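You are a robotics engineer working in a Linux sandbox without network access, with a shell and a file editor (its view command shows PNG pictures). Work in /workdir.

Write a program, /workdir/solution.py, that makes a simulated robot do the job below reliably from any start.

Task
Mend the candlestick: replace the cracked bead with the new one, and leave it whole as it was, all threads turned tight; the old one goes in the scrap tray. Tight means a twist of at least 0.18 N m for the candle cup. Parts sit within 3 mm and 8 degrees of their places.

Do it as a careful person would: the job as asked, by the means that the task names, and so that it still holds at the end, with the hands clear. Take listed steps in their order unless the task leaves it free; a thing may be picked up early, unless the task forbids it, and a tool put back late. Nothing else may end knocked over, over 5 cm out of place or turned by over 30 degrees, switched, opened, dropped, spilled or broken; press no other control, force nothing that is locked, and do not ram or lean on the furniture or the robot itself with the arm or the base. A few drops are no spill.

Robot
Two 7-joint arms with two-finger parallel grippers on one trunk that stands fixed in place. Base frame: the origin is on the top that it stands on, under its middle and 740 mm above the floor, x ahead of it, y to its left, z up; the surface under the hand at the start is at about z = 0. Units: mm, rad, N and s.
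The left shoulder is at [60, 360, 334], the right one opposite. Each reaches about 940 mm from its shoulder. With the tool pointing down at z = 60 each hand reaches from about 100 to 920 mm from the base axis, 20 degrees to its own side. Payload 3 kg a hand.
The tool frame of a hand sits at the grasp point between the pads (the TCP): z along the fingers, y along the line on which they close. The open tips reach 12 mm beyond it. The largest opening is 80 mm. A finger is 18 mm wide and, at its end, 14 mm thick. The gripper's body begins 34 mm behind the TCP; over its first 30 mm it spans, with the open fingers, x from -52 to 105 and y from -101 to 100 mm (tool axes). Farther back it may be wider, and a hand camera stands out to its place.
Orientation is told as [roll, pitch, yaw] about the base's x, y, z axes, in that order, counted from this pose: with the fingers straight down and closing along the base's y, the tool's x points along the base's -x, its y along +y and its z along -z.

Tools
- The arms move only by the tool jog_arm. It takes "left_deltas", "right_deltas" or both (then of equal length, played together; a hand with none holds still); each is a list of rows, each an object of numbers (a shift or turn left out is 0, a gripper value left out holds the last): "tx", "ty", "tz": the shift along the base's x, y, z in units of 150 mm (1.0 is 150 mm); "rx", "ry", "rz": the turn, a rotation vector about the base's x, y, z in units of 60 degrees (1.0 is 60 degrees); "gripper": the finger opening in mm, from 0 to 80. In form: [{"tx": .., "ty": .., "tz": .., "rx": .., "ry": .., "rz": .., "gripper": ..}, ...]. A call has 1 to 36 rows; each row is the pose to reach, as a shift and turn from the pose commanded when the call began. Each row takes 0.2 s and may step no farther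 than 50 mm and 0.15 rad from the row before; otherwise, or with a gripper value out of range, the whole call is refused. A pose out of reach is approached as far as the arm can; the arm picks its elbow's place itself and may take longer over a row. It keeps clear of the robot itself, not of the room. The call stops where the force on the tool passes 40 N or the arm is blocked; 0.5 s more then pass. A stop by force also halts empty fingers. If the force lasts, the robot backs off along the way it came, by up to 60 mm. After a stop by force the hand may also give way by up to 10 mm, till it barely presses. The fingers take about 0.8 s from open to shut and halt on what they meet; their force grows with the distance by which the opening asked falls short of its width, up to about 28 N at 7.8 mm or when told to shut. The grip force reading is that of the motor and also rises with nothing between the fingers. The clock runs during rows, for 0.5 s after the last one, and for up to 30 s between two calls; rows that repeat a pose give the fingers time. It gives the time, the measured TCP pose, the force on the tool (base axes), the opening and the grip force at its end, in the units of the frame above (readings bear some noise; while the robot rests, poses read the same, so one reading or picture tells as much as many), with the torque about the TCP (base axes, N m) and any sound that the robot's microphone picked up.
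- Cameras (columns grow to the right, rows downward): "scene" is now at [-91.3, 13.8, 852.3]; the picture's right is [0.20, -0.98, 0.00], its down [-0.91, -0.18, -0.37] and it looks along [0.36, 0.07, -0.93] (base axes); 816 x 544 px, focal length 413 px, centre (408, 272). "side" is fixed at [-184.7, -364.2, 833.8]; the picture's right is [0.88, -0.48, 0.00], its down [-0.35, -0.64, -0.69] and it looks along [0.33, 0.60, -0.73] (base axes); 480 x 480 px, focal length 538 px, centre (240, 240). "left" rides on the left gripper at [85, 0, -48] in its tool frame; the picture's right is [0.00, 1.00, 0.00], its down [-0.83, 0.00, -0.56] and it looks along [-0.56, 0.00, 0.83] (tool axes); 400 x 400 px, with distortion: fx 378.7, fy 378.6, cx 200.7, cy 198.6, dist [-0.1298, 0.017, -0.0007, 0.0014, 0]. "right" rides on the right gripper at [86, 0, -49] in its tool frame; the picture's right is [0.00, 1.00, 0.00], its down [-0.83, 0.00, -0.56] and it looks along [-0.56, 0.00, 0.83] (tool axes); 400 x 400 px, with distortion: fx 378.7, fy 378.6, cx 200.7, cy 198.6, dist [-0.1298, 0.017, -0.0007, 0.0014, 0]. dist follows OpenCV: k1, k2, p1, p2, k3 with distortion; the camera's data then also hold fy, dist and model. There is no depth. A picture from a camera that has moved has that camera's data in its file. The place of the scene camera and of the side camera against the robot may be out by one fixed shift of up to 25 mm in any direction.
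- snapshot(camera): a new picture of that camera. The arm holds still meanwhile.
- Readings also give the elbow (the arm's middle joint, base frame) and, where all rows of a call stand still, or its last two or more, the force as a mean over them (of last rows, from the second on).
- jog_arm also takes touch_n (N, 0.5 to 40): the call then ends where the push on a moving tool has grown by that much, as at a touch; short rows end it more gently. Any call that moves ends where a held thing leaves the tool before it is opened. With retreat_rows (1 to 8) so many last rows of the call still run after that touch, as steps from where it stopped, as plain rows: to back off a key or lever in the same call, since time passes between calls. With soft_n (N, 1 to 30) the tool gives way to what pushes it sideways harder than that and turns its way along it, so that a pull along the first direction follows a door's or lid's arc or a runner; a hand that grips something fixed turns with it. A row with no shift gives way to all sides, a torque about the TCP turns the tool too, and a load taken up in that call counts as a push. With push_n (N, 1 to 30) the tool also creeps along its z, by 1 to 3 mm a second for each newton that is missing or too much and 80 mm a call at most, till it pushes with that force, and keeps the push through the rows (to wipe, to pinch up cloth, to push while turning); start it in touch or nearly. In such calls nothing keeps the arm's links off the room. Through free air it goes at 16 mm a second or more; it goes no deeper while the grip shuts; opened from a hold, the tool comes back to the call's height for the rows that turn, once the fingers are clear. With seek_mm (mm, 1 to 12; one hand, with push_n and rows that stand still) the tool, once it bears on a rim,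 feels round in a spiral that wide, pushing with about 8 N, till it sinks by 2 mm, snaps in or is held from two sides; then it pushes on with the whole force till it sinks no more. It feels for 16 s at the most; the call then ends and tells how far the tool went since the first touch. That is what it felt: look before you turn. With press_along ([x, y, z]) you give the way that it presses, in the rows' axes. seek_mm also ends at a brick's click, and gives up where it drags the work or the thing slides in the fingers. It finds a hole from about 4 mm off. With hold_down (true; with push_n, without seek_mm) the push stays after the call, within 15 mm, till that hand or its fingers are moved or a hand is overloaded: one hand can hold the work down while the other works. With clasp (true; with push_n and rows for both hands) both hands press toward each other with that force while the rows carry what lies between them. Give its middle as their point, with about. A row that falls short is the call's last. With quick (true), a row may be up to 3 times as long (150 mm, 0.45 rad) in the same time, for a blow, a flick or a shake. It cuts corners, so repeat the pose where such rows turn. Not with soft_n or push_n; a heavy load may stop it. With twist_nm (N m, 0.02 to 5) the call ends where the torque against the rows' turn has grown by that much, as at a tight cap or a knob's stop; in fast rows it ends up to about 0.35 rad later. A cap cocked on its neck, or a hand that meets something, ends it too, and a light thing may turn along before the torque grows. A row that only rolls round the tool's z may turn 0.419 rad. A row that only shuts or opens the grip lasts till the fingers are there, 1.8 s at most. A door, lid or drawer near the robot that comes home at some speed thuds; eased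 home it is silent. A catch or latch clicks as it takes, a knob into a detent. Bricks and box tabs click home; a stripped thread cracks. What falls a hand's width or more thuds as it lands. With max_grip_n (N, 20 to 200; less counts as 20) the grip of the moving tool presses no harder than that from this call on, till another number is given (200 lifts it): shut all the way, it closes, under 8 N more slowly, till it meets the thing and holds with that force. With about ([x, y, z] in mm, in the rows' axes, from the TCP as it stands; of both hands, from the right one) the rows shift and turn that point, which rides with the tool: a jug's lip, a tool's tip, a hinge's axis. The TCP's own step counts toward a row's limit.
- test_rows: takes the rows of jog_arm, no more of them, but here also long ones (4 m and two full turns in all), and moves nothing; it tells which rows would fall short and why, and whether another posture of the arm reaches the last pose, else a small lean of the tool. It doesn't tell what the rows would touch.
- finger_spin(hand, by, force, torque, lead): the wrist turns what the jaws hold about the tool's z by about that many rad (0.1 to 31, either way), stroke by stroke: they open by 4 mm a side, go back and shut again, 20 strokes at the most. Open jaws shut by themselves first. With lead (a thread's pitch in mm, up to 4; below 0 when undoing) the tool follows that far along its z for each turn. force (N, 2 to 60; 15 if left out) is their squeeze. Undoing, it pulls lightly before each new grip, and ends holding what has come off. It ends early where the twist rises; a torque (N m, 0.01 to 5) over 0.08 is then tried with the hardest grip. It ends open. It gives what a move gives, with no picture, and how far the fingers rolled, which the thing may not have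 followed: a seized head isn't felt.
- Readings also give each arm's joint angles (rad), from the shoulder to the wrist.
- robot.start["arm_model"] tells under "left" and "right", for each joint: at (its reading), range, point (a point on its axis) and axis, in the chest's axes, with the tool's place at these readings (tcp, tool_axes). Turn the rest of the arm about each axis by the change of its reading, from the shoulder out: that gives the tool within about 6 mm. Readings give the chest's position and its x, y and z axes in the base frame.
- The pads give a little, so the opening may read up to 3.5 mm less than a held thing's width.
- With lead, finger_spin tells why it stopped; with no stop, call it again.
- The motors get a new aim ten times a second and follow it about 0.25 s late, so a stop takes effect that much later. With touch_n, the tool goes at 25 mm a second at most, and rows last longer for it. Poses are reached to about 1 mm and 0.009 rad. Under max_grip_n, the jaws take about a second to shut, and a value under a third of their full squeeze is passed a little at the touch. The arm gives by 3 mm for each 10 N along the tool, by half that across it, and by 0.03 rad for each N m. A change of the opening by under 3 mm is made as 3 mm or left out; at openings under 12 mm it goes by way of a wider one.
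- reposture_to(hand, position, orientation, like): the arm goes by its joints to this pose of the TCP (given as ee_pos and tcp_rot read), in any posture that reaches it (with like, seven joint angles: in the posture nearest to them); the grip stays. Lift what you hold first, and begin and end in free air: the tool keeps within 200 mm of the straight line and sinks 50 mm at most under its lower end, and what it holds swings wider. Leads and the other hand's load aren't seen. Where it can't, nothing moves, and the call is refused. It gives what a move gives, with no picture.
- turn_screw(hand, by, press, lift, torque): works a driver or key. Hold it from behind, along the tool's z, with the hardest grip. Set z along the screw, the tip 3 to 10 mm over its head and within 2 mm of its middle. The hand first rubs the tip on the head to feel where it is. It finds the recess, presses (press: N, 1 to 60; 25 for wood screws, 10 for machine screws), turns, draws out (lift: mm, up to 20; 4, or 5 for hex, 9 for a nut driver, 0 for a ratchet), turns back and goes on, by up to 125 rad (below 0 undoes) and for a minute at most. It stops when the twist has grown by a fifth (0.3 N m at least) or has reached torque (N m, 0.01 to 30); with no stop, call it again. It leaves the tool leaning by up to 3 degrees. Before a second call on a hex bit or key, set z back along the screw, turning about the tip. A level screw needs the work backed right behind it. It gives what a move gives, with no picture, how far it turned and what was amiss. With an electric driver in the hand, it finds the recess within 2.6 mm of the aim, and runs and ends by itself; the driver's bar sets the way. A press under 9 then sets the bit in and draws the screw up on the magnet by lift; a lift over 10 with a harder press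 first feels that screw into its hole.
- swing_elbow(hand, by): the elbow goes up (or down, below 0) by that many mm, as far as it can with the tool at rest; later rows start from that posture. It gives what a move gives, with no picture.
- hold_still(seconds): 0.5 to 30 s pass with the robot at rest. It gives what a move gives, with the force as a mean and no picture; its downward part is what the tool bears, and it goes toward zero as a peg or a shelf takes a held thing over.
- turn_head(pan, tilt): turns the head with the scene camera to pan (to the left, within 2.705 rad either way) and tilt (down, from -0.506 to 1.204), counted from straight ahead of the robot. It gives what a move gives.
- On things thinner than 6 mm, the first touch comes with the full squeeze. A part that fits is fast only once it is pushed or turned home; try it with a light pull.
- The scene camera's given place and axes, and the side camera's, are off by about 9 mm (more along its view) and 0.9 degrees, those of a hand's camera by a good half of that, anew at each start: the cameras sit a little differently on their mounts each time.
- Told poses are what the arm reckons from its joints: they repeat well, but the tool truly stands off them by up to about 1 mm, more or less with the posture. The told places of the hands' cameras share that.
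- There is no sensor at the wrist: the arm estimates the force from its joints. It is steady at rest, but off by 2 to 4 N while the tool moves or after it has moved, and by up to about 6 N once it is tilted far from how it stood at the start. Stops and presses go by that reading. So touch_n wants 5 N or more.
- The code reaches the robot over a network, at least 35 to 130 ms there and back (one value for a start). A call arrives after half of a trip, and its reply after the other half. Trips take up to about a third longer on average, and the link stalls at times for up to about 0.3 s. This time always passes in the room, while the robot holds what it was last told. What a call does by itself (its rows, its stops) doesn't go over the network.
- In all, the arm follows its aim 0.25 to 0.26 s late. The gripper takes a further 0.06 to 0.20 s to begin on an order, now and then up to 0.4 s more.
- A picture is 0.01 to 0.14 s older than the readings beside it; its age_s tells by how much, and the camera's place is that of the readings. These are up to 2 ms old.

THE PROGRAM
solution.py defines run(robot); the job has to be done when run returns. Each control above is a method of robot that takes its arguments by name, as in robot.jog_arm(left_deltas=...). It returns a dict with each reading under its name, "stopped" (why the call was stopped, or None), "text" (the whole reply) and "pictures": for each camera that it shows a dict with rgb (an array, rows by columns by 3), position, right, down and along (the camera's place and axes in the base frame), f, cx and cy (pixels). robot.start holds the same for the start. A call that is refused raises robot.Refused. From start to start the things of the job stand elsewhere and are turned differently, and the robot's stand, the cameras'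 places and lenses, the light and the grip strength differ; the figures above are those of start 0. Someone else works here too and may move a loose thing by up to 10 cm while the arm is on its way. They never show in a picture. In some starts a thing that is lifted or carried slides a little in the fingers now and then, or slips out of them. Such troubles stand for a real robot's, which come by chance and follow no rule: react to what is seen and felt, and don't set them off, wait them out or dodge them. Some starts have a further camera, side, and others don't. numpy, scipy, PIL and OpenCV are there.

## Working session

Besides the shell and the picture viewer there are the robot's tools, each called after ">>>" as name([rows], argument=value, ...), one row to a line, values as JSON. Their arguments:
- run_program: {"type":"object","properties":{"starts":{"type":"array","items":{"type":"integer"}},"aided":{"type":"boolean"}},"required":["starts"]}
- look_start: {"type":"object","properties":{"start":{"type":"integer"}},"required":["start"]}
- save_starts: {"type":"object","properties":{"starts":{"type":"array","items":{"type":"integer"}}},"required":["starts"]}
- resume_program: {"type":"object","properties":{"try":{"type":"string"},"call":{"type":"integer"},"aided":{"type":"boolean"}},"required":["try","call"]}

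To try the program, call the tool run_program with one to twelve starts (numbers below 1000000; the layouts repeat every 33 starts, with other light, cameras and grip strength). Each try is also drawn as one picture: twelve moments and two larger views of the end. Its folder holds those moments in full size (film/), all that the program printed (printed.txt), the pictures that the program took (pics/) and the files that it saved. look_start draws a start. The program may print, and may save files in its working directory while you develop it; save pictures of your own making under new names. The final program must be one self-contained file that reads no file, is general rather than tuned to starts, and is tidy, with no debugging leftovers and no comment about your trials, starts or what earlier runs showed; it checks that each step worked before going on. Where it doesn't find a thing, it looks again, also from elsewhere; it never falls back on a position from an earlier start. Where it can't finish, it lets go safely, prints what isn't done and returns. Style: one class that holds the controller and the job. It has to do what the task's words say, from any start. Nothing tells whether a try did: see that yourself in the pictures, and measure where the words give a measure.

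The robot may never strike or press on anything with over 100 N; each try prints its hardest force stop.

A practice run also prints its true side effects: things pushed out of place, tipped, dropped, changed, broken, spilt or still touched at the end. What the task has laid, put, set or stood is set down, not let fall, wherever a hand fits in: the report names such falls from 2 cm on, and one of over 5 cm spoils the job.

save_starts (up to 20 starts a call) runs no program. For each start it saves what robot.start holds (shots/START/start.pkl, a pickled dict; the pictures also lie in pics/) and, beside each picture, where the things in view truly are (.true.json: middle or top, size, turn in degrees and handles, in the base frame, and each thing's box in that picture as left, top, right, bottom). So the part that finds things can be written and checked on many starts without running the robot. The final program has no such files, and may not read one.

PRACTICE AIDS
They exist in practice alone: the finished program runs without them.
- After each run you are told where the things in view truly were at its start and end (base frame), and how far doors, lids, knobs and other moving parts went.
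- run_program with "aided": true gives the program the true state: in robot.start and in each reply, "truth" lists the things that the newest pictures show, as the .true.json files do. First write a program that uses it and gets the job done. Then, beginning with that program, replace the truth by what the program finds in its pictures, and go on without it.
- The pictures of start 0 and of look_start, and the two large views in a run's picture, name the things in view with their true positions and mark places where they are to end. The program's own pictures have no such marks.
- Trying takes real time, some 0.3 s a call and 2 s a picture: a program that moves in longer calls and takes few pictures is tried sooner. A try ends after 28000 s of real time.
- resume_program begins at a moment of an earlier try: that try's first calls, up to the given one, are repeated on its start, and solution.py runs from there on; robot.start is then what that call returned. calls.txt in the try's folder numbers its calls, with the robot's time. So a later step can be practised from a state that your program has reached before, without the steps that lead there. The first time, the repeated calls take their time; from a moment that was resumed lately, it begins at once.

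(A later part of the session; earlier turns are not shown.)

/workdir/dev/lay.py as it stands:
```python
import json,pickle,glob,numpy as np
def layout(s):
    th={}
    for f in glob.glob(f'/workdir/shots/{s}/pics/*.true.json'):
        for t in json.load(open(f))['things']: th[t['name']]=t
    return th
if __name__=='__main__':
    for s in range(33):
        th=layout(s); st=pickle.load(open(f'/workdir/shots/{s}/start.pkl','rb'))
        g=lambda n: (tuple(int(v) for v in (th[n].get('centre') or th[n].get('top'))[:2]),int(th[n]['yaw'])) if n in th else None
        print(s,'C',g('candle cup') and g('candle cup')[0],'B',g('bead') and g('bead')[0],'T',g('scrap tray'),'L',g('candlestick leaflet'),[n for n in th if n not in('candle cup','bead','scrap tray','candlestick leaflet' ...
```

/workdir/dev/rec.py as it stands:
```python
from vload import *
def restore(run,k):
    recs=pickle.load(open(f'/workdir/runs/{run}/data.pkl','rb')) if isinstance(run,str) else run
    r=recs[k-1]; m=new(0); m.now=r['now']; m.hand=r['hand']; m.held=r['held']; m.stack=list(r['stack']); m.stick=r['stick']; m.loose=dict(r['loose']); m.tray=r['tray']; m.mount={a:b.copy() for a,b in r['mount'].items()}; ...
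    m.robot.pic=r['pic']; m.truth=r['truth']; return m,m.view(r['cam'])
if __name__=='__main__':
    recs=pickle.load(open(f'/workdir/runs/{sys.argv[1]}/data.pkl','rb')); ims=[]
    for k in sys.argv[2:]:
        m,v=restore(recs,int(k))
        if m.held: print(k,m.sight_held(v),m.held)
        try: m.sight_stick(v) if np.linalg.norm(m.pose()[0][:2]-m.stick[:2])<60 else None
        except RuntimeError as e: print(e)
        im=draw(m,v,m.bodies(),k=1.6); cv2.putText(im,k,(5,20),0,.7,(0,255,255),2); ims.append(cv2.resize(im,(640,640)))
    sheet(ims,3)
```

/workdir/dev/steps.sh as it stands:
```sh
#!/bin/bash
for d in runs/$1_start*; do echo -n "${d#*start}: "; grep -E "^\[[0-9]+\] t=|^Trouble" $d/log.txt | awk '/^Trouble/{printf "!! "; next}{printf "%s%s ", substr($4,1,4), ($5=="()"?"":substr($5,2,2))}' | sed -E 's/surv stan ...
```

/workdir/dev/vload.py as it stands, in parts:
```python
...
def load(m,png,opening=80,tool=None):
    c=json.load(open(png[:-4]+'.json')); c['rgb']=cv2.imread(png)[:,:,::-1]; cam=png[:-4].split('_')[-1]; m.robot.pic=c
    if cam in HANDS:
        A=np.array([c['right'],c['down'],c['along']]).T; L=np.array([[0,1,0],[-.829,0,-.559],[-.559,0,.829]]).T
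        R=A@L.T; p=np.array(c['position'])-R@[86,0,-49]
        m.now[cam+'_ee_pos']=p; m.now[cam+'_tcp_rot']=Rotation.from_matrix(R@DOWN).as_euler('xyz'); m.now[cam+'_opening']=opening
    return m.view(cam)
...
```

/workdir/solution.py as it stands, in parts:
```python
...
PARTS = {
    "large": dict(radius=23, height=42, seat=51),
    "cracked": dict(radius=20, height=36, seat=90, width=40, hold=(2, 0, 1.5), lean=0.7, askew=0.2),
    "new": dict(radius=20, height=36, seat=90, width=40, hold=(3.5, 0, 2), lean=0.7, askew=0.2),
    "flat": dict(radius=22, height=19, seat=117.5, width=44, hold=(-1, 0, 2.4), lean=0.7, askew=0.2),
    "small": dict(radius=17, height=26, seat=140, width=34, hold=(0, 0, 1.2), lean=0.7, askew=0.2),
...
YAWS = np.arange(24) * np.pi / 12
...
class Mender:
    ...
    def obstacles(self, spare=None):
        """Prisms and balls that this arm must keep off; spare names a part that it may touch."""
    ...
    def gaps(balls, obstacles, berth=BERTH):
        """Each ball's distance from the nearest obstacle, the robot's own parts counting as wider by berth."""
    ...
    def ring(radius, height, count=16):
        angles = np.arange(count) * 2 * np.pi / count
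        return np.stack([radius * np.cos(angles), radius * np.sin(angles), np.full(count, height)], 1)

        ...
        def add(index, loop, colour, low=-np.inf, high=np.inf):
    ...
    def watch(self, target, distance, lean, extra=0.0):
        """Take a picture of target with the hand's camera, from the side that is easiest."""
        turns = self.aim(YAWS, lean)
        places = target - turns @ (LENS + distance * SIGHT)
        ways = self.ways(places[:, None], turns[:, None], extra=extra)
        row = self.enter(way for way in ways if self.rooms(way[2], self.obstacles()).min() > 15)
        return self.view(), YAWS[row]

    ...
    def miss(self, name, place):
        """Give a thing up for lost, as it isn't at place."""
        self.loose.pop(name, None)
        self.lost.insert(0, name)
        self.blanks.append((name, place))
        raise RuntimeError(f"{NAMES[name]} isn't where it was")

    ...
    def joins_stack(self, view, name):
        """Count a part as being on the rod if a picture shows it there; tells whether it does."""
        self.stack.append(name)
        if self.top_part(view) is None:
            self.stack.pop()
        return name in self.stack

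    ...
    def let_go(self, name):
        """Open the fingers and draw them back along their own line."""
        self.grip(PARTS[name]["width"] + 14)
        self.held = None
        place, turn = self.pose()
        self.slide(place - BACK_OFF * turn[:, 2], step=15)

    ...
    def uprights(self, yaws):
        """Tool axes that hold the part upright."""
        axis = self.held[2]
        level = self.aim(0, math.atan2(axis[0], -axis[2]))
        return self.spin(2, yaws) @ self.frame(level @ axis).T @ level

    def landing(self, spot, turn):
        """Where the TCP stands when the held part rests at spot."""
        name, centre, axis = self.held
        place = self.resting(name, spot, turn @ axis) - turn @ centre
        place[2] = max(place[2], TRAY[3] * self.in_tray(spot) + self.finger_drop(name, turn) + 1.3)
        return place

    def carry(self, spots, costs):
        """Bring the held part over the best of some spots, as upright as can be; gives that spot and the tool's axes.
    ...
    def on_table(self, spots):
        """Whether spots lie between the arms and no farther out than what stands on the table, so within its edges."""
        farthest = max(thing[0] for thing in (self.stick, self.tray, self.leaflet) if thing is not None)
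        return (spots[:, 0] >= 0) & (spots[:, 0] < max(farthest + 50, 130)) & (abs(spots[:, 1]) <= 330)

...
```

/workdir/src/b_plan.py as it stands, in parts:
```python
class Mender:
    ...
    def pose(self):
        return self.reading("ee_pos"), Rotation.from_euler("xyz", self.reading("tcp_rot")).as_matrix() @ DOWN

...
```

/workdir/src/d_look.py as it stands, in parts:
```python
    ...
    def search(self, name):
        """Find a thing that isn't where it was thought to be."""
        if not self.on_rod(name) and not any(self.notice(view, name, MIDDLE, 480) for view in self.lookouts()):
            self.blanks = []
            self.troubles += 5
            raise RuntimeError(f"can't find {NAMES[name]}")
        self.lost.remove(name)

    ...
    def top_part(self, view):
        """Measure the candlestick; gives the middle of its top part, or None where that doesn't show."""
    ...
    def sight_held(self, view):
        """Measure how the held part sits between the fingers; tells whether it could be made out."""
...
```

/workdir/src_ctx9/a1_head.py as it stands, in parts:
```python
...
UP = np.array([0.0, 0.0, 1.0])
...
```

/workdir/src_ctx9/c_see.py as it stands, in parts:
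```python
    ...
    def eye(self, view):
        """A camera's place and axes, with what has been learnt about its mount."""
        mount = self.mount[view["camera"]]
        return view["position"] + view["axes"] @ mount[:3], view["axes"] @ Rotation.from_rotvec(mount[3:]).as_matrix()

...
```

```bash
cd /workdir/dev; cat > t51.py <<'E'
from rec import *
TRUE = {"new": "bead", "cracked": "cracked bead", "flat": "flat bead", "small": "small bead", "cup": "candle cup"}
R=[r for r in pickle.load(open('/tmp/held2.pkl','rb')) if r['step']=='thread' and r['n']==0 and r['tilt']<4]
def job(i):
    r=R[i]; m,v=restore([r],1); name,c0,a0=m.held; p,T=m.pose(); ok=m.sight_held(v); c1=m.held[1]
    if m.top_part(v) is None: return None
    u=T[:,0]*[1,1,0]; u/=np.linalg.norm(u); B=np.array([u,np.cross(UP,u),UP])
    tc=np.array(r['truth'][TRUE[name]]['centre'],float); ts=np.array(r['truth']['candlestick foot']['centre'],float)*[1,1,0]
    ray=p+T@c0-m.eye(v)[0]; ray/=np.linalg.norm(ray)
    return name,B@(p+T@c0-tc),B@(p+T@c1-tc),B@(m.stick-ts),B@ray,r['run'],r['miss']
from multiprocessing import Pool
pickle.dump([a for a in Pool(2).map(job,range(len(R)),8) if a],open('/tmp/rel.pkl','wb'))
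E
OMP_NUM_THREADS=1 timeout 570 python3 t51.py; cat > t52.py <<'E'
import pickle,numpy as np
A=pickle.load(open('/tmp/rel.pkl','rb'))
for n in ('new','flat','small','cup'):
    a=[x for x in A if x[0]==n]; P,F,S,Ray=(np.array([x[k] for x in a]) for k in (1,2,3,4)); D=F-P; al=(D*Ray).sum(1)[:,None]*Ray
    small=(np.linalg.norm(D,axis=1)<2.5)[:,None]
    print(n,len(a),'ray',Ray.mean(0).round(2))
    for lab,E in (('prior',P),('fit',F),('half',np.where(small,(P+F)/2,F)),('across only',np.where(small,F-al,F)),('across+.3',np.where(small,F-.7*al,F))):
        e=E-S; lat=np.hypot(e[:,0],e[:,1]); print(f'   {lab:12s} mean',e.mean(0).round(2),'sd',e.std(0).round(2),'lat rms',np.sqrt((lat**2).mean()).round(2),'>1.3:',(lat>1.3).sum(),'>1.8:',(lat>1.8).sum())
E
python3 t52.py
```

```text
new 80 ray [-0.34 -0.   -0.94]
   prior        mean [-0.18 -0.11  0.06] sd [0.78 0.64 0.84] lat rms 1.03 >1.3: 15 >1.8: 4
   fit          mean [-0.45 -0.1   0.55] sd [0.58 0.53 0.51] lat rms 0.91 >1.3: 10 >1.8: 2
   half         mean [-0.32 -0.1   0.27] sd [0.63 0.55 0.37] lat rms 0.9 >1.3: 8 >1.8: 2
   across only  mean [-0.59 -0.1   0.11] sd [0.59 0.53 0.36] lat rms 1.0 >1.3: 14 >1.8: 4
   across+.3    mean [-0.55 -0.1   0.25] sd [0.58 0.53 0.35] lat rms 0.97 >1.3: 13 >1.8: 2
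flat 80 ray [-0.32  0.   -0.95]
   prior        mean [-0.11 -0.04 -0.08] sd [0.82 0.76 0.4 ] lat rms 1.12 >1.3: 25 >1.8: 6
   fit          mean [-0.47  0.    0.22] sd [0.54 0.6  0.59] lat rms 0.93 >1.3: 13 >1.8: 2
   half         mean [-0.29 -0.02  0.07] sd [0.64 0.65 0.44] lat rms 0.96 >1.3: 10 >1.8: 3
   across only  mean [-0.52  0.    0.05] sd [0.57 0.6  0.43] lat rms 0.98 >1.3: 12 >1.8: 4
   across+.3    mean [-0.51  0.    0.1 ] sd [0.56 0.6  0.43] lat rms 0.96 >1.3: 13 >1.8: 4
small 76 ray [-0.32 -0.   -0.94]
   prior        mean [-0.15 -0.13  0.  ] sd [0.68 0.59 0.38] lat rms 0.92 >1.3: 11 >1.8: 0
   fit          mean [-0.5  -0.07  0.52] sd [0.53 0.54 0.7 ] lat rms 0.91 >1.3: 8 >1.8: 1
   half         mean [-0.33 -0.1   0.28] sd [0.57 0.53 0.55] lat rms 0.85 >1.3: 8 >1.8: 0
   across only  mean [-0.6  -0.07  0.18] sd [0.55 0.54 0.52] lat rms 0.98 >1.3: 10 >1.8: 1
   across+.3    mean [-0.57 -0.07  0.29] sd [0.54 0.54 0.53] lat rms 0.95 >1.3: 9 >1.8: 1
cup 81 ray [-0.84 -0.   -0.55]
   prior        mean [-0.51  0.02  0.21] sd [0.68 0.67 1.12] lat rms 1.09 >1.3: 23 >1.8: 3
   fit          mean [-0.3   0.04  0.57] sd [0.79 0.49 0.77] lat rms 0.98 >1.3: 13 >1.8: 4
   half         mean [-0.38  0.04  0.32] sd [0.71 0.55 0.58] lat rms 0.98 >1.3: 16 >1.8: 4
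   across only  mean [-0.64  0.04  0.33] sd [0.66 0.49 0.57] lat rms 1.04 >1.3: 20 >1.8: 3
   across+.3    mean [-0.54  0.04  0.41] sd [0.65 0.49 0.61] lat rms 0.98 >1.3: 18 >1.8: 2
```

```bash
cd /workdir; awk 'length>120{print FILENAME": "FNR}' src/*.py; cat src/*.py dev/log.py > solution.py; cd dev; OMP_NUM_THREADS=1 python3 mock.py 7 19 | cut -c1-120
```

```text
19 OK [138.  25.] [ 39. -87.] r calls 276 path 45 flips 0 limit 0 tr 0 14s parks 3 [(180, 210), (180, -180), (90, -150),
7 OK [215. 126.] [90. -3.] r calls 298 path 54 flips 0 limit 0 tr 0 21s parks 4 [(240, 0), (210, -120), (330, -90), (40,
```

>>> run_program(starts=[153,162,154,155,156,157,158,160,161,163,164,165], aided=true)

```text
start 153: the program ran to its end; ended at 595 s after 375 calls; force stops 0; side effects: none; picture: runs/045_start153/film.png
truly, at the start (base frame, mm): candlestick foot middle [127.0, 133.0, 81.0], turned -110.0 degrees; large bead middle [127.0, 133.0, 51.0], turned -110.0 degrees; bead middle [195.0, 21.0, 18.0], turned 37.0 degrees; flat bead middle [127.0, 133.0, 117.0], turned -110.0 degrees; small bead middle [127.0, 133.0, 140.0], turned -110.0 degrees; candle cup middle [127.0, 133.0, 173.0], turned -110.0 degrees; cracked bead middle [127.0, 133.0, 90.0], turned -110.0 degrees; scrap tray top [144.0, -157.0, 4.0], turned -61.0 degrees; candlestick leaflet middle [401.0, 0.0, 133.0], turned -92.0 degrees
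truly, at the end (base frame, mm): candlestick foot middle [127.0, 141.0, 81.0], turned -119.0 degrees; large bead middle [127.0, 141.0, 51.0], turned -119.0 degrees; bead middle [127.0, 141.0, 90.0], turned -50.0 degrees; flat bead middle [127.0, 141.0, 117.0], turned -157.0 degrees; small bead middle [127.0, 141.0, 140.0], turned -133.0 degrees; candle cup middle [127.0, 141.0, 173.0], turned 176.0 degrees; cracked bead middle [141.0, -159.0, 22.0], turned -77.0 degrees; scrap tray top [144.0, -157.0, 4.0], turned -61.0 degrees
1 The candlestick is mended.

start 162: the program ran to its end; ended at 574 s after 333 calls; force stops 0; side effects: none; picture: runs/045_start162/film.png
truly, at the start (base frame, mm): candlestick foot middle [195.0, 108.0, 81.0], turned -124.0 degrees; large bead middle [195.0, 108.0, 51.0], turned -124.0 degrees; bead middle [11.0, -120.0, 18.0], turned -49.0 degrees; flat bead middle [195.0, 108.0, 117.0], turned -124.0 degrees; small bead middle [195.0, 108.0, 140.0], turned -124.0 degrees; candle cup middle [195.0, 108.0, 173.0], turned -124.0 degrees; cracked bead middle [195.0, 108.0, 90.0], turned -124.0 degrees; scrap tray top [197.0, -53.0, 4.0], turned 2.0 degrees; candlestick leaflet middle [403.0, -97.0, 133.0], turned -86.0 degrees
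truly, at the end (base frame, mm): candlestick foot middle [193.0, 116.0, 81.0], turned -131.0 degrees; large bead middle [193.0, 116.0, 51.0], turned -131.0 degrees; bead middle [193.0, 116.0, 90.0], turned -179.0 degrees; flat bead middle [193.0, 116.0, 117.0], turned -11.0 degrees; small bead middle [193.0, 116.0, 140.0], turned -125.0 degrees; candle cup middle [193.0, 116.0, 173.0], turned 56.0 degrees; cracked bead middle [193.0, -52.0, 22.0], turned -60.0 degrees; scrap tray top [197.0, -53.0, 4.0], turned 2.0 degrees
1 The candlestick is mended.

start 154: the program ran to its end; ended at 543 s after 340 calls; force stops 0; side effects: none; picture: runs/045_start154/film.png
truly, at the start (base frame, mm): candlestick foot middle [204.0, 142.0, 81.0], turned -123.0 degrees; large bead middle [204.0, 142.0, 51.0], turned -123.0 degrees; bead middle [231.0, -48.0, 18.0], turned 5.0 degrees; flat bead middle [204.0, 142.0, 117.0], turned -123.0 degrees; small bead middle [204.0, 142.0, 140.0], turned -123.0 degrees; candle cup middle [204.0, 142.0, 173.0], turned -123.0 degrees; cracked bead middle [204.0, 142.0, 90.0], turned -123.0 degrees; scrap tray top [225.0, -161.0, 4.0], turned -111.0 degrees; candlestick leaflet middle [482.0, 95.0, 133.0], turned -80.0 degrees
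truly, at the end (base frame, mm): candlestick foot middle [205.0, 149.0, 81.0], turned -134.0 degrees; large bead middle [205.0, 149.0, 51.0], turned -134.0 degrees; bead middle [205.0, 148.0, 90.0], turned -23.0 degrees; flat bead middle [204.0, 149.0, 117.0], turned -119.0 degrees; small bead middle [204.0, 149.0, 140.0], turned -139.0 degrees; candle cup middle [205.0, 149.0, 173.0], turned 141.0 degrees; cracked bead middle [223.0, -161.0, 22.0], turned -106.0 degrees; scrap tray top [225.0, -161.0, 4.0], turned -111.0 degrees
1 The candlestick is mended.

start 155: the program ran to its end; ended at 555 s after 347 calls; force stops 0; side effects: none; picture: runs/045_start155/film.png
truly, at the start (base frame, mm): candlestick foot middle [194.0, 147.0, 81.0], turned -162.0 degrees; large bead middle [194.0, 147.0, 51.0], turned -162.0 degrees; bead middle [166.0, -47.0, 18.0], turned 137.0 degrees; flat bead middle [194.0, 147.0, 117.0], turned -162.0 degrees; small bead middle [194.0, 147.0, 140.0], turned -162.0 degrees; candle cup middle [194.0, 147.0, 173.0], turned -162.0 degrees; cracked bead middle [194.0, 147.0, 90.0], turned -162.0 degrees; scrap tray top [101.0, -177.0, 4.0], turned -121.0 degrees; candlestick leaflet middle [426.0, 146.0, 133.0], turned -98.0 degrees
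truly, at the end (base frame, mm): candlestick foot middle [196.0, 147.0, 81.0], turned -167.0 degrees; large bead middle [196.0, 147.0, 51.0], turned -167.0 degrees; bead middle [196.0, 147.0, 90.0], turned 132.0 degrees; flat bead middle [196.0, 148.0, 117.0], turned -167.0 degrees; small bead middle [195.0, 148.0, 140.0], turned 106.0 degrees; candle cup middle [196.0, 147.0, 173.0], turned -86.0 degrees; cracked bead middle [101.0, -176.0, 22.0], turned 139.0 degrees; scrap tray top [101.0, -177.0, 4.0], turned -121.0 degrees
1 The candlestick is mended.

start 156: the program ran to its end; ended at 559 s after 341 calls; force stops 0; side effects: none; picture: runs/045_start156/film.png
truly, at the start (base frame, mm): candlestick foot middle [109.0, 109.0, 81.0], turned -21.0 degrees; large bead middle [109.0, 109.0, 51.0], turned -21.0 degrees; bead middle [239.0, 66.0, 18.0], turned 79.0 degrees; flat bead middle [109.0, 109.0, 117.0], turned -21.0 degrees; small bead middle [109.0, 109.0, 140.0], turned -21.0 degrees; candle cup middle [109.0, 109.0, 173.0], turned -21.0 degrees; cracked bead middle [109.0, 109.0, 90.0], turned -21.0 degrees; scrap tray top [152.0, -147.0, 4.0], turned -82.0 degrees; candlestick leaflet middle [404.0, 1.0, 133.0], turned -88.0 degrees
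truly, at the end (base frame, mm): candlestick foot middle [107.0, 111.0, 81.0], turned -33.0 degrees; large bead middle [107.0, 111.0, 51.0], turned -33.0 degrees; bead middle [106.0, 112.0, 90.0], turned -55.0 degrees; flat bead middle [106.0, 112.0, 117.0], turned -62.0 degrees; small bead middle [106.0, 112.0, 140.0], turned -33.0 degrees; candle cup middle [107.0, 111.0, 173.0], turned 131.0 degrees; cracked bead middle [151.0, -147.0, 22.0], turned -4.0 degrees; scrap tray top [152.0, -147.0, 4.0], turned -82.0 degrees
1 The candlestick is mended.

start 157: the program ran to its end; ended at 532 s after 326 calls; force stops 0; side effects: none; picture: runs/045_start157/film.png
truly, at the start (base frame, mm): candlestick foot middle [226.0, 109.0, 81.0], turned -94.0 degrees; large bead middle [226.0, 109.0, 51.0], turned -94.0 degrees; bead middle [89.0, -62.0, 18.0], turned 156.0 degrees; flat bead middle [226.0, 109.0, 117.0], turned -94.0 degrees; small bead middle [226.0, 109.0, 140.0], turned -94.0 degrees; candle cup middle [226.0, 109.0, 173.0], turned -94.0 degrees; cracked bead middle [226.0, 109.0, 90.0], turned -94.0 degrees; scrap tray top [199.0, -67.0, 4.0], turned 105.0 degrees; candlestick leaflet middle [462.0, 164.0, 133.0], turned -84.0 degrees
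truly, at the end (base frame, mm): candlestick foot middle [229.0, 114.0, 81.0], turned -103.0 degrees; large bead middle [229.0, 114.0, 51.0], turned -103.0 degrees; bead middle [229.0, 114.0, 90.0], turned 100.0 degrees; flat bead middle [229.0, 114.0, 117.0], turned -87.0 degrees; small bead middle [229.0, 114.0, 140.0], turned -102.0 degrees; candle cup middle [229.0, 114.0, 173.0], turned -165.0 degrees; cracked bead middle [198.0, -68.0, 22.0], turned -18.0 degrees; scrap tray top [199.0, -67.0, 4.0], turned 105.0 degrees
1 The candlestick is mended.

start 158: the program ran to its end; ended at 547 s after 323 calls; force stops 0; side effects: none; picture: runs/045_start158/film.png
truly, at the start (base frame, mm): candlestick foot middle [266.0, 6.0, 81.0], turned -63.0 degrees; large bead middle [266.0, 6.0, 51.0], turned -63.0 degrees; bead middle [133.0, -25.0, 18.0], turned 178.0 degrees; flat bead middle [266.0, 6.0, 117.0], turned -63.0 degrees; small bead middle [266.0, 6.0, 140.0], turned -63.0 degrees; candle cup middle [266.0, 6.0, 173.0], turned -63.0 degrees; cracked bead middle [266.0, 6.0, 90.0], turned -63.0 degrees; scrap tray top [74.0, -167.0, 4.0], turned -69.0 degrees; candlestick leaflet middle [481.0, 13.0, 133.0], turned -87.0 degrees
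truly, at the end (base frame, mm): candlestick foot middle [268.0, 9.0, 81.0], turned -66.0 degrees; large bead middle [268.0, 9.0, 51.0], turned -66.0 degrees; bead middle [268.0, 9.0, 90.0], turned 8.0 degrees; flat bead middle [268.0, 9.0, 117.0], turned -23.0 degrees; small bead middle [268.0, 8.0, 140.0], turned -95.0 degrees; candle cup middle [268.0, 9.0, 173.0], turned 168.0 degrees; cracked bead middle [72.0, -169.0, 22.0], turned -166.0 degrees; scrap tray top [74.0, -167.0, 4.0], turned -69.0 degrees
1 The candlestick is mended.

start 160: the program ran to its end; ended at 589 s after 357 calls; force stops 0; side effects: none; picture: runs/045_start160/film.png
truly, at the start (base frame, mm): candlestick foot middle [257.0, 18.0, 81.0], turned -109.0 degrees; large bead middle [257.0, 18.0, 51.0], turned -109.0 degrees; bead middle [67.0, -121.0, 18.0], turned -68.0 degrees; flat bead middle [257.0, 18.0, 117.0], turned -109.0 degrees; small bead middle [257.0, 18.0, 140.0], turned -109.0 degrees; candle cup middle [257.0, 18.0, 173.0], turned -109.0 degrees; cracked bead middle [257.0, 18.0, 90.0], turned -109.0 degrees; scrap tray top [226.0, -152.0, 4.0], turned -178.0 degrees; candlestick leaflet middle [464.0, 16.0, 133.0], turned -84.0 degrees; scrap tray middle [226.0, -152.0, 12.0], turned -178.0 degrees
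truly, at the end (base frame, mm): candlestick foot middle [260.0, 25.0, 81.0], turned -125.0 degrees; large bead middle [260.0, 25.0, 51.0], turned -125.0 degrees; bead middle [260.0, 25.0, 90.0], turned 34.0 degrees; flat bead middle [259.0, 25.0, 117.0], turned -111.0 degrees; small bead middle [260.0, 24.0, 140.0], turned -141.0 degrees; candle cup middle [260.0, 25.0, 173.0], turned -62.0 degrees; cracked bead middle [227.0, -152.0, 22.0], turned -108.0 degrees; scrap tray top [226.0, -152.0, 4.0], turned -178.0 degrees
1 The candlestick is mended.

start 161: the program ran to its end; ended at 540 s after 325 calls; force stops 0; side effects: none; picture: runs/045_start161/film.png
truly, at the start (base frame, mm): candlestick foot middle [127.0, 44.0, 81.0], turned -98.0 degrees; large bead middle [127.0, 44.0, 51.0], turned -98.0 degrees; bead middle [160.0, -84.0, 18.0], turned 99.0 degrees; flat bead middle [127.0, 44.0, 117.0], turned -98.0 degrees; small bead middle [127.0, 44.0, 140.0], turned -98.0 degrees; candle cup middle [127.0, 44.0, 173.0], turned -98.0 degrees; cracked bead middle [127.0, 44.0, 90.0], turned -98.0 degrees; scrap tray top [80.0, -191.0, 4.0], turned -98.0 degrees; candlestick leaflet middle [447.0, 148.0, 133.0], turned -83.0 degrees
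truly, at the end (base frame, mm): candlestick foot middle [128.0, 46.0, 81.0], turned -109.0 degrees; large bead middle [128.0, 46.0, 51.0], turned -109.0 degrees; bead middle [127.0, 46.0, 90.0], turned 119.0 degrees; flat bead middle [127.0, 46.0, 117.0], turned -109.0 degrees; small bead middle [127.0, 46.0, 140.0], turned -75.0 degrees; candle cup middle [128.0, 46.0, 173.0], turned -109.0 degrees; cracked bead middle [84.0, -192.0, 22.0], turned -83.0 degrees; scrap tray top [80.0, -191.0, 4.0], turned -98.0 degrees
1 Trouble: the flat bead didn't go down the rod.
1 The candlestick is mended.

start 163: the program ran to its end; ended at 565 s after 343 calls; force stops 0; side effects: none; picture: runs/045_start163/film.png
truly, at the start (base frame, mm): candlestick foot middle [79.0, 165.0, 81.0], turned -83.0 degrees; large bead middle [79.0, 165.0, 51.0], turned -83.0 degrees; bead middle [210.0, 39.0, 18.0], turned 114.0 degrees; flat bead middle [79.0, 165.0, 117.0], turned -83.0 degrees; small bead middle [79.0, 165.0, 140.0], turned -83.0 degrees; candle cup middle [79.0, 165.0, 173.0], turned -83.0 degrees; cracked bead middle [79.0, 165.0, 90.0], turned -83.0 degrees; scrap tray top [176.0, -115.0, 4.0], turned 58.0 degrees; candlestick leaflet middle [437.0, 3.0, 133.0], turned -85.0 degrees
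truly, at the end (base frame, mm): candlestick foot middle [78.0, 169.0, 81.0], turned -89.0 degrees; large bead middle [78.0, 169.0, 51.0], turned -88.0 degrees; bead middle [78.0, 169.0, 90.0], turned -13.0 degrees; flat bead middle [77.0, 169.0, 117.0], turned -95.0 degrees; small bead middle [77.0, 169.0, 140.0], turned -92.0 degrees; candle cup middle [78.0, 169.0, 173.0], turned -16.0 degrees; cracked bead middle [175.0, -114.0, 22.0], turned -87.0 degrees; scrap tray top [176.0, -115.0, 4.0], turned 58.0 degrees
1 The candlestick is mended.

start 164: the program ran to its end; ended at 582 s after 343 calls; force stops 0; side effects: none; picture: runs/045_start164/film.png
truly, at the start (base frame, mm): candlestick foot middle [164.0, 113.0, 81.0], turned -89.0 degrees; large bead middle [164.0, 113.0, 51.0], turned -89.0 degrees; bead middle [212.0, -8.0, 18.0], turned -33.0 degrees; flat bead middle [164.0, 113.0, 117.0], turned -89.0 degrees; small bead middle [164.0, 113.0, 140.0], turned -89.0 degrees; candle cup middle [164.0, 113.0, 173.0], turned -89.0 degrees; cracked bead middle [164.0, 113.0, 90.0], turned -89.0 degrees; scrap tray top [46.0, -164.0, 4.0], turned -79.0 degrees; candlestick leaflet middle [458.0, 183.0, 133.0], turned -105.0 degrees
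truly, at the end (base frame, mm): candlestick foot middle [162.0, 117.0, 81.0], turned -93.0 degrees; large bead middle [162.0, 117.0, 51.0], turned -93.0 degrees; bead middle [162.0, 117.0, 90.0], turned 142.0 degrees; flat bead middle [162.0, 117.0, 117.0], turned -168.0 degrees; small bead middle [162.0, 117.0, 140.0], turned -122.0 degrees; candle cup middle [162.0, 117.0, 173.0], turned -8.0 degrees; cracked bead middle [43.0, -165.0, 22.0], turned -102.0 degrees; scrap tray top [46.0, -164.0, 4.0], turned -79.0 degrees; candlestick leaflet middle [458.0, 183.0, 133.0], turned -105.0 degrees
1 The candlestick is mended.

start 165: the program ran to its end; ended at 605 s after 370 calls; force stops 0; side effects: none; picture: runs/045_start165/film.png
truly, at the start (base frame, mm): candlestick foot middle [265.0, 124.0, 81.0], turned -122.0 degrees; large bead middle [265.0, 124.0, 51.0], turned -122.0 degrees; bead middle [84.0, 128.0, 18.0], turned 9.0 degrees; flat bead middle [265.0, 124.0, 117.0], turned -122.0 degrees; small bead middle [265.0, 124.0, 140.0], turned -122.0 degrees; candle cup middle [265.0, 124.0, 173.0], turned -122.0 degrees; cracked bead middle [265.0, 124.0, 90.0], turned -122.0 degrees; scrap tray top [172.0, -121.0, 4.0], turned 148.0 degrees; candlestick leaflet middle [471.0, 207.0, 133.0], turned -96.0 degrees
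truly, at the end (base frame, mm): candlestick foot middle [268.0, 134.0, 81.0], turned -135.0 degrees; large bead middle [268.0, 134.0, 51.0], turned -135.0 degrees; bead middle [268.0, 133.0, 90.0], turned 7.0 degrees; flat bead middle [268.0, 134.0, 117.0], turned -120.0 degrees; small bead middle [268.0, 133.0, 140.0], turned -136.0 degrees; candle cup middle [268.0, 134.0, 173.0], turned 53.0 degrees; cracked bead middle [170.0, -123.0, 22.0], turned 107.0 degrees; scrap tray top [172.0, -121.0, 4.0], turned 148.0 degrees; candlestick leaflet middle [471.0, 207.0, 133.0], turned -96.0 degrees
1 Trouble: the new bead isn't where it was.
1 The candlestick is mended.
```

```bash
cd /workdir; dev/steps.sh 045 | sed 's/cali U lift park takesm park takefl park takecr//'; python3 - <<'E'
import glob,re
for d in sorted(glob.glob('/workdir/runs/04[345]_start*')):
    L=open(d+'/log.txt').read().split('\n')
    W=[(float(l.split()[1]),float(l.split('rel')[1])) for l in L if l.startswith('   wound') and l.split('rel')[1].strip()]
    # angle by which the cup truly advanced on the foot, unwrapped with the stroke sizes
    adv=[];prev=None
    for w,r in W:
        if prev is None: a=w*57.3
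        else:
            exp=(w-prev[0])*57.3; dlt=(prev[1]-r-exp+180)%360-180; a+=exp+dlt
        adv.append(round(a-1080)); prev=w,r
    tw=[];
    for l in L:
        if l.startswith('   wound'):
            M=eval(l.split(' M ')[1].split(' rel')[0]); tw.append(l.split('twists')[1].split(' M')[0].strip())
    P=[l for l in L if "'push_n'" in l]; n=sum(1 for w,r in W if w>18.9)
    feet=[int(re.search(r'foot \[[^]]*\] y(-?\d+)',l).group(1)) for l in P[-n-1:]]
    print(d[-12:],'push',P[-1].split("'push_n': ")[1][:4],'past seat',adv[-n:],'foot steps',[(a-b+180)%360-180 for a,b in zip(feet,feet[1:])],'twists',tw[-2],tw[-1])
E
```

```text
153:  scra pickne thre pickfl thre park pickfl thre park pickfl thre picksm thre pickcu thre T stan 
154:  scra scra pickne thre pickfl thre picksm thre pickcu thre T stan 
155:  scra scra pickne thre pickfl thre picksm thre pickcu thre T stan 
156:  scra scra pickne thre pickfl thre picksm thre pickcu thre T stan 
157:  scra pickne thre pickfl thre picksm thre pickcu thre T stan 
158:  scra pickne thre pickfl thre picksm thre pickcu thre T stan 
160:  scra scra pickne thre pickfl thre picksm thre pickcu thre T stan 
161:  scra pickne thre pickfl thre !! thre picksm thre pickcu thre T stan 
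162:  scra pickne thre pickfl thre picksm thre pickcu thre T stan 
163:  scra scra pickne thre pickfl thre picksm thre pickcu thre T stan 
164:  scra scra pickne thre pickfl thre picksm thre pickcu thre T stan 
165:  scra pickne !! searne stan pickne thre pickfl thre picksm thre pickcu thre T stan 
043_start123 push 10.1 past seat [16, 37, 37] foot steps [1, 2, 5] twists (0.37) (0.23)
043_start129 push 14.0 past seat [22, 39, 41] foot steps [1, 7, 5] twists (0.33) (0.39)
043_start134 push 13.9 past seat [22, 35] foot steps [1, 2] twists (0.25) (0.28)
043_start135 push 12.5 past seat [23, 39] foot steps [2, 5] twists (0.39) (0.55)
043_start136 push 14.0 past seat [22, 42, 42] foot steps [2, 4, 8] twists (0.29) (0.32)
043_start137 push 12.9 past seat [20, 33] foot steps [4, 5] twists (0.22) (0.46)
043_start138 push 14.0 past seat [20, 41] foot steps [4, 3] twists (0.27) (0.48)
043_start139 push 11.9 past seat [19, 34, 34] foot steps [0, 6, 2] twists (0.35) (0.39)
043_start140 push 10.8 past seat [22, 34, 34] foot steps [1, 2, 4] twists (0.23, 0.24) (0.24, 0.25)
043_start141 push 14.0 past seat [23, 39] foot steps [0, 3] twists (0.23) (0.47)
043_start142 push 14.0 past seat [16, 34, 38] foot steps [5, 7, 6] twists (0.39) (0.49)
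043_start143 push 11.0 past seat [22, 38, 39] foot steps [3, 3, 5] twists (0.38) (0.42)
044_start144 push 13.4 past seat [23, 38] foot steps [1, 7] twists (0.29) (0.23)
044_start145 push 10.8 past seat [19, 33, 34] foot steps [4, 4, 4] twists (0.19, 0.29) (0.29, 0.30)
044_start146 push 14.0 past seat [20, 35, 37] foot steps [3, 7, 8] twists (0.31) (0.32)
044_start147 push 14.0 past seat [21, 36] foot steps [2, 4] twists (0.24) (0.36)
044_start148 push 12.6 past seat [19, 36] foot steps [3, 4] twists (0.24) (0.30)
044_start149 push 12.9 past seat [23, 35] foot steps [1, 3] twists (0.30) (0.47)
044_start150 push 14.0 past seat [18, 38] foot steps [3, 3] twists (0.23) (0.42)
044_start151 push 14.0 past seat [18, 35] foot steps [4, 6] twists (0.19) (0.33)
044_start152 push 11.8 past seat [11, 28, 33] foot steps [1, 4, 6] twists (0.19) (0.34)
044_start153 push 14.0 past seat [20, 33] foot steps [2, 8] twists (0.23) (0.31)
044_start159 push 12.9 past seat [25, 38] foot steps [0, 3] twists (0.19) (0.37)
044_start162 push 13.4 past seat [17, 37] foot steps [3, 4] twists (0.31) (0.57)
045_start153 push 14.0 past seat [21, 39] foot steps [1, 7] twists (0.27) (0.48)
045_start154 push 11.0 past seat [19, 32, 34] foot steps [2, 2, 4] twists (0.33) (0.28)
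045_start155 push 10.6 past seat [25, 31] foot steps [0, 5] twists (0.33) (0.25)
045_start156 push 14.0 past seat [20, 36] foot steps [4, 8] twists (0.29) (0.41)
045_start157 push 12.3 past seat [21, 38] foot steps [2, 6] twists (0.26) (0.30)
045_start158 push 14.0 past seat [23, 40] foot steps [1, 4] twists (0.20) (0.46)
045_start160 push 12.5 past seat [22, 33, 33, 34] foot steps [1, 4, 2, 8] twists (0.37) (0.23)
045_start161 push 14.0 past seat [22, 37] foot steps [2, 8] twists (0.31) (0.25)
045_start162 push 13.3 past seat [18, 38] foot steps [2, 4] twists (0.24) (0.34)
045_start163 push 14.0 past seat [24, 36] foot steps [1, 6] twists (0.26) (0.29)
045_start164 push 14.0 past seat [22, 38] foot steps [3, 3] twists (0.24) (0.27)
045_start165 push 14.0 past seat [18, 35, 39] foot steps [5, 4, 7] twists (0.34) (0.47)
```

```bash
cd /workdir; cat exp/p9.py | head -40; cat > exp/p11.py <<'E'


def prepare(m):
    plan = {"done": set()}
    layout = int(abs(m.robot.start["right_ee_pos"][0]) * 10) % 3
    victim = ("new", "flat", "small")[layout]
    dropper = ("small", "new", "flat")[layout]
    print("INJECT beside", victim, "onto", dropper)
    over_rod, thread, slide = m.over_rod, m.thread, m.slide

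    def bad_thread():
        name = m.held[0]
        if name == victim and name not in plan["done"]:
            plan["done"].add(name)
            turns = m.uprights(YAWS)
            spots = m.stick + m.ring(115, 0, 12)
            spots = spots[m.on_table(spots)]
            room = m.gaps(np.c_[spots + 20 * UP, np.zeros(len(spots))], m.obstacles())
            spot, turn = m.carry(spots[np.argsort(-room)[:4]], np.zeros(4))
            m.slide(m.landing(spot, turn) + 3 * UP, turn)
            m.let_go(name)
            view = m.watch(m.stick + PARTS[name]["seat"] * UP, 150, 0.6)[0]
            if not m.joins_stack(view, name):
                m.miss(name, m.stick)
            print("WRONGLY JOINED")
            return
        if name == dropper and name not in plan["done"]:
            plan["done"].add(name)
            joins = m.joins_stack
            def once(view, n):
                m.joins_stack = joins
                return False
            m.joins_stack = once
        return thread()
    m.thread = bad_thread
E
cat src/*.py dev/log.py exp/p11.py > solution.py
```

```text
def prepare(m):
    rng = np.random.default_rng(int(abs(m.now["right_ee_pos"][0] * 10)))
    events = [(n, ph) for n, ph in (("cup", 0), ("small", 0), ("flat", 0), ("cracked", 0), ("new", 1), ("flat", 1), ("small", 1), ("cup", 1))]
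    todo = {events[i] for i in rng.choice(len(events), 2, replace=False, p=np.array([2, 1, 1, 1, 1, 1, 1, 2]) / 10)}
    print("Traceback plan", sorted(todo)); real = m.hop
    def hop(joints):
        ok = real(joints)
        if m.held and m.holding() and (m.held[0], int(m.scrapped)) in todo and rng.uniform() < 0.6:
            todo.discard((m.held[0], int(m.scrapped)))
            print("DROP", m.held[0], m.pose()[0]); m.grip(m.reading("opening") + 6); m.grip(0)
            raise RuntimeError("injected drop")
        return ok
    m.hop = hop
```

>>> run_program(starts=[166,168,170,174,177], aided=true)

```text
start 166: the program ran to its end; ended at 571 s after 356 calls; force stops 0; side effects: none; picture: runs/046_start166/film.png
truly, at the start (base frame, mm): candlestick foot middle [189.0, 42.0, 81.0], turned -105.0 degrees; large bead middle [189.0, 42.0, 51.0], turned -105.0 degrees; bead middle [247.0, -98.0, 18.0], turned 39.0 degrees; flat bead middle [189.0, 42.0, 117.0], turned -105.0 degrees; small bead middle [189.0, 42.0, 140.0], turned -105.0 degrees; candle cup middle [189.0, 42.0, 173.0], turned -105.0 degrees; cracked bead middle [189.0, 42.0, 90.0], turned -105.0 degrees; scrap tray top [43.0, -156.0, 4.0], turned -82.0 degrees; candlestick leaflet middle [428.0, 24.0, 133.0], turned -79.0 degrees
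truly, at the end (base frame, mm): candlestick foot middle [190.0, 45.0, 81.0], turned -110.0 degrees; large bead middle [190.0, 45.0, 51.0], turned -110.0 degrees; bead middle [190.0, 45.0, 90.0], turned -177.0 degrees; flat bead middle [190.0, 45.0, 117.0], turned 146.0 degrees; small bead middle [190.0, 45.0, 140.0], turned -110.0 degrees; candle cup middle [190.0, 45.0, 173.0], turned -39.0 degrees; cracked bead middle [42.0, -156.0, 22.0], turned -178.0 degrees; scrap tray top [43.0, -156.0, 4.0], turned -82.0 degrees
1 Trouble: the new bead isn't where it was.
1 Trouble: the small bead isn't where it was.
1 The candlestick is mended.

start 168: the program ran to its end; ended at 552 s after 353 calls; force stops 0; side effects: none; picture: runs/046_start168/film.png
truly, at the start (base frame, mm): candlestick foot middle [264.0, -37.0, 81.0], turned -124.0 degrees; large bead middle [264.0, -37.0, 51.0], turned -124.0 degrees; bead middle [222.0, -159.0, 18.0], turned 121.0 degrees; flat bead middle [264.0, -37.0, 117.0], turned -124.0 degrees; small bead middle [264.0, -37.0, 140.0], turned -124.0 degrees; candle cup middle [264.0, -37.0, 173.0], turned -124.0 degrees; cracked bead middle [264.0, -37.0, 90.0], turned -124.0 degrees; scrap tray top [61.0, -137.0, 4.0], turned -71.0 degrees; candlestick leaflet middle [482.0, 93.0, 133.0], turned -81.0 degrees
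truly, at the end (base frame, mm): candlestick foot middle [269.0, -41.0, 81.0], turned -127.0 degrees; large bead middle [269.0, -41.0, 51.0], turned -127.0 degrees; bead middle [269.0, -41.0, 90.0], turned 67.0 degrees; flat bead middle [269.0, -41.0, 117.0], turned -94.0 degrees; small bead middle [269.0, -41.0, 140.0], turned -97.0 degrees; candle cup middle [269.0, -41.0, 173.0], turned 61.0 degrees; cracked bead middle [63.0, -136.0, 22.0], turned 2.0 degrees; scrap tray top [61.0, -137.0, 4.0], turned -71.0 degrees
1 Trouble: the flat bead didn't go down the rod.
1 Trouble: the flat bead isn't where it was.
1 Trouble: the small bead isn't where it was.
1 The candlestick is mended.

start 170: the program ran to its end; ended at 559 s after 355 calls; force stops 0; side effects: none; picture: runs/046_start170/film.png
truly, at the start (base frame, mm): candlestick foot middle [277.0, -24.0, 81.0], turned -83.0 degrees; large bead middle [277.0, -24.0, 51.0], turned -83.0 degrees; bead middle [185.0, 107.0, 18.0], turned -81.0 degrees; flat bead middle [277.0, -24.0, 117.0], turned -83.0 degrees; small bead middle [277.0, -24.0, 140.0], turned -83.0 degrees; candle cup middle [277.0, -24.0, 173.0], turned -83.0 degrees; cracked bead middle [277.0, -24.0, 90.0], turned -83.0 degrees; scrap tray top [102.0, -164.0, 4.0], turned 177.0 degrees; candlestick leaflet middle [497.0, 57.0, 133.0], turned -88.0 degrees
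truly, at the end (base frame, mm): candlestick foot middle [279.0, -25.0, 81.0], turned -86.0 degrees; large bead middle [279.0, -25.0, 51.0], turned -86.0 degrees; bead middle [279.0, -24.0, 90.0], turned 139.0 degrees; flat bead middle [280.0, -25.0, 117.0], turned -101.0 degrees; small bead middle [279.0, -25.0, 140.0], turned -115.0 degrees; candle cup middle [279.0, -25.0, 173.0], turned 26.0 degrees; cracked bead middle [101.0, -165.0, 22.0], turned 158.0 degrees; scrap tray top [102.0, -164.0, 4.0], turned 177.0 degrees
1 Trouble: the flat bead isn't where it was.
1 Trouble: the small bead isn't where it was.
1 The candlestick is mended.

start 174: the program ran to its end; ended at 636 s after 388 calls; force stops 0; side effects: none; picture: runs/046_start174/film.png
truly, at the start (base frame, mm): candlestick foot middle [100.0, 134.0, 81.0], turned -60.0 degrees; large bead middle [100.0, 134.0, 51.0], turned -60.0 degrees; bead middle [124.0, 26.0, 18.0], turned -3.0 degrees; flat bead middle [100.0, 134.0, 117.0], turned -60.0 degrees; small bead middle [100.0, 134.0, 140.0], turned -60.0 degrees; candle cup middle [100.0, 134.0, 173.0], turned -60.0 degrees; cracked bead middle [100.0, 134.0, 90.0], turned -60.0 degrees; scrap tray top [58.0, -150.0, 4.0], turned -111.0 degrees; candlestick leaflet middle [437.0, 128.0, 133.0], turned -102.0 degrees
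truly, at the end (base frame, mm): candlestick foot middle [100.0, 141.0, 81.0], turned -73.0 degrees; large bead middle [100.0, 141.0, 51.0], turned -73.0 degrees; bead middle [100.0, 140.0, 90.0], turned 22.0 degrees; flat bead middle [100.0, 140.0, 117.0], turned -117.0 degrees; small bead middle [100.0, 140.0, 140.0], turned -127.0 degrees; candle cup middle [100.0, 141.0, 173.0], turned -63.0 degrees; cracked bead middle [56.0, -151.0, 22.0], turned -58.0 degrees; scrap tray top [58.0, -150.0, 4.0], turned -111.0 degrees
1 Trouble: the small bead has left the fingers.
1 Trouble: the new bead isn't where it was.
1 Trouble: the small bead isn't where it was.
1 The candlestick is mended.

start 177: the program ran to its end; ended at 581 s after 383 calls; force stops 0; side effects: none; picture: runs/046_start177/film.png
truly, at the start (base frame, mm): candlestick foot middle [169.0, 142.0, 81.0], turned -45.0 degrees; large bead middle [169.0, 142.0, 51.0], turned -45.0 degrees; bead middle [153.0, 13.0, 18.0], turned -72.0 degrees; flat bead middle [169.0, 142.0, 117.0], turned -45.0 degrees; small bead middle [169.0, 142.0, 140.0], turned -45.0 degrees; candle cup middle [169.0, 142.0, 173.0], turned -45.0 degrees; cracked bead middle [169.0, 142.0, 90.0], turned -45.0 degrees; scrap tray top [71.0, -157.0, 4.0], turned -74.0 degrees; candlestick leaflet middle [439.0, 68.0, 133.0], turned -84.0 degrees
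truly, at the end (base frame, mm): candlestick foot middle [169.0, 155.0, 81.0], turned -62.0 degrees; large bead middle [169.0, 155.0, 51.0], turned -62.0 degrees; bead middle [169.0, 155.0, 90.0], turned -107.0 degrees; flat bead middle [169.0, 155.0, 117.0], turned 28.0 degrees; small bead middle [169.0, 155.0, 140.0], turned 58.0 degrees; candle cup middle [169.0, 155.0, 173.0], turned -52.0 degrees; cracked bead middle [70.0, -159.0, 22.0], turned 18.0 degrees; scrap tray top [71.0, -157.0, 4.0], turned -74.0 degrees
1 Trouble: the new bead isn't where it was.
1 Trouble: the flat bead isn't where it was.
1 The candlestick is mended.
```

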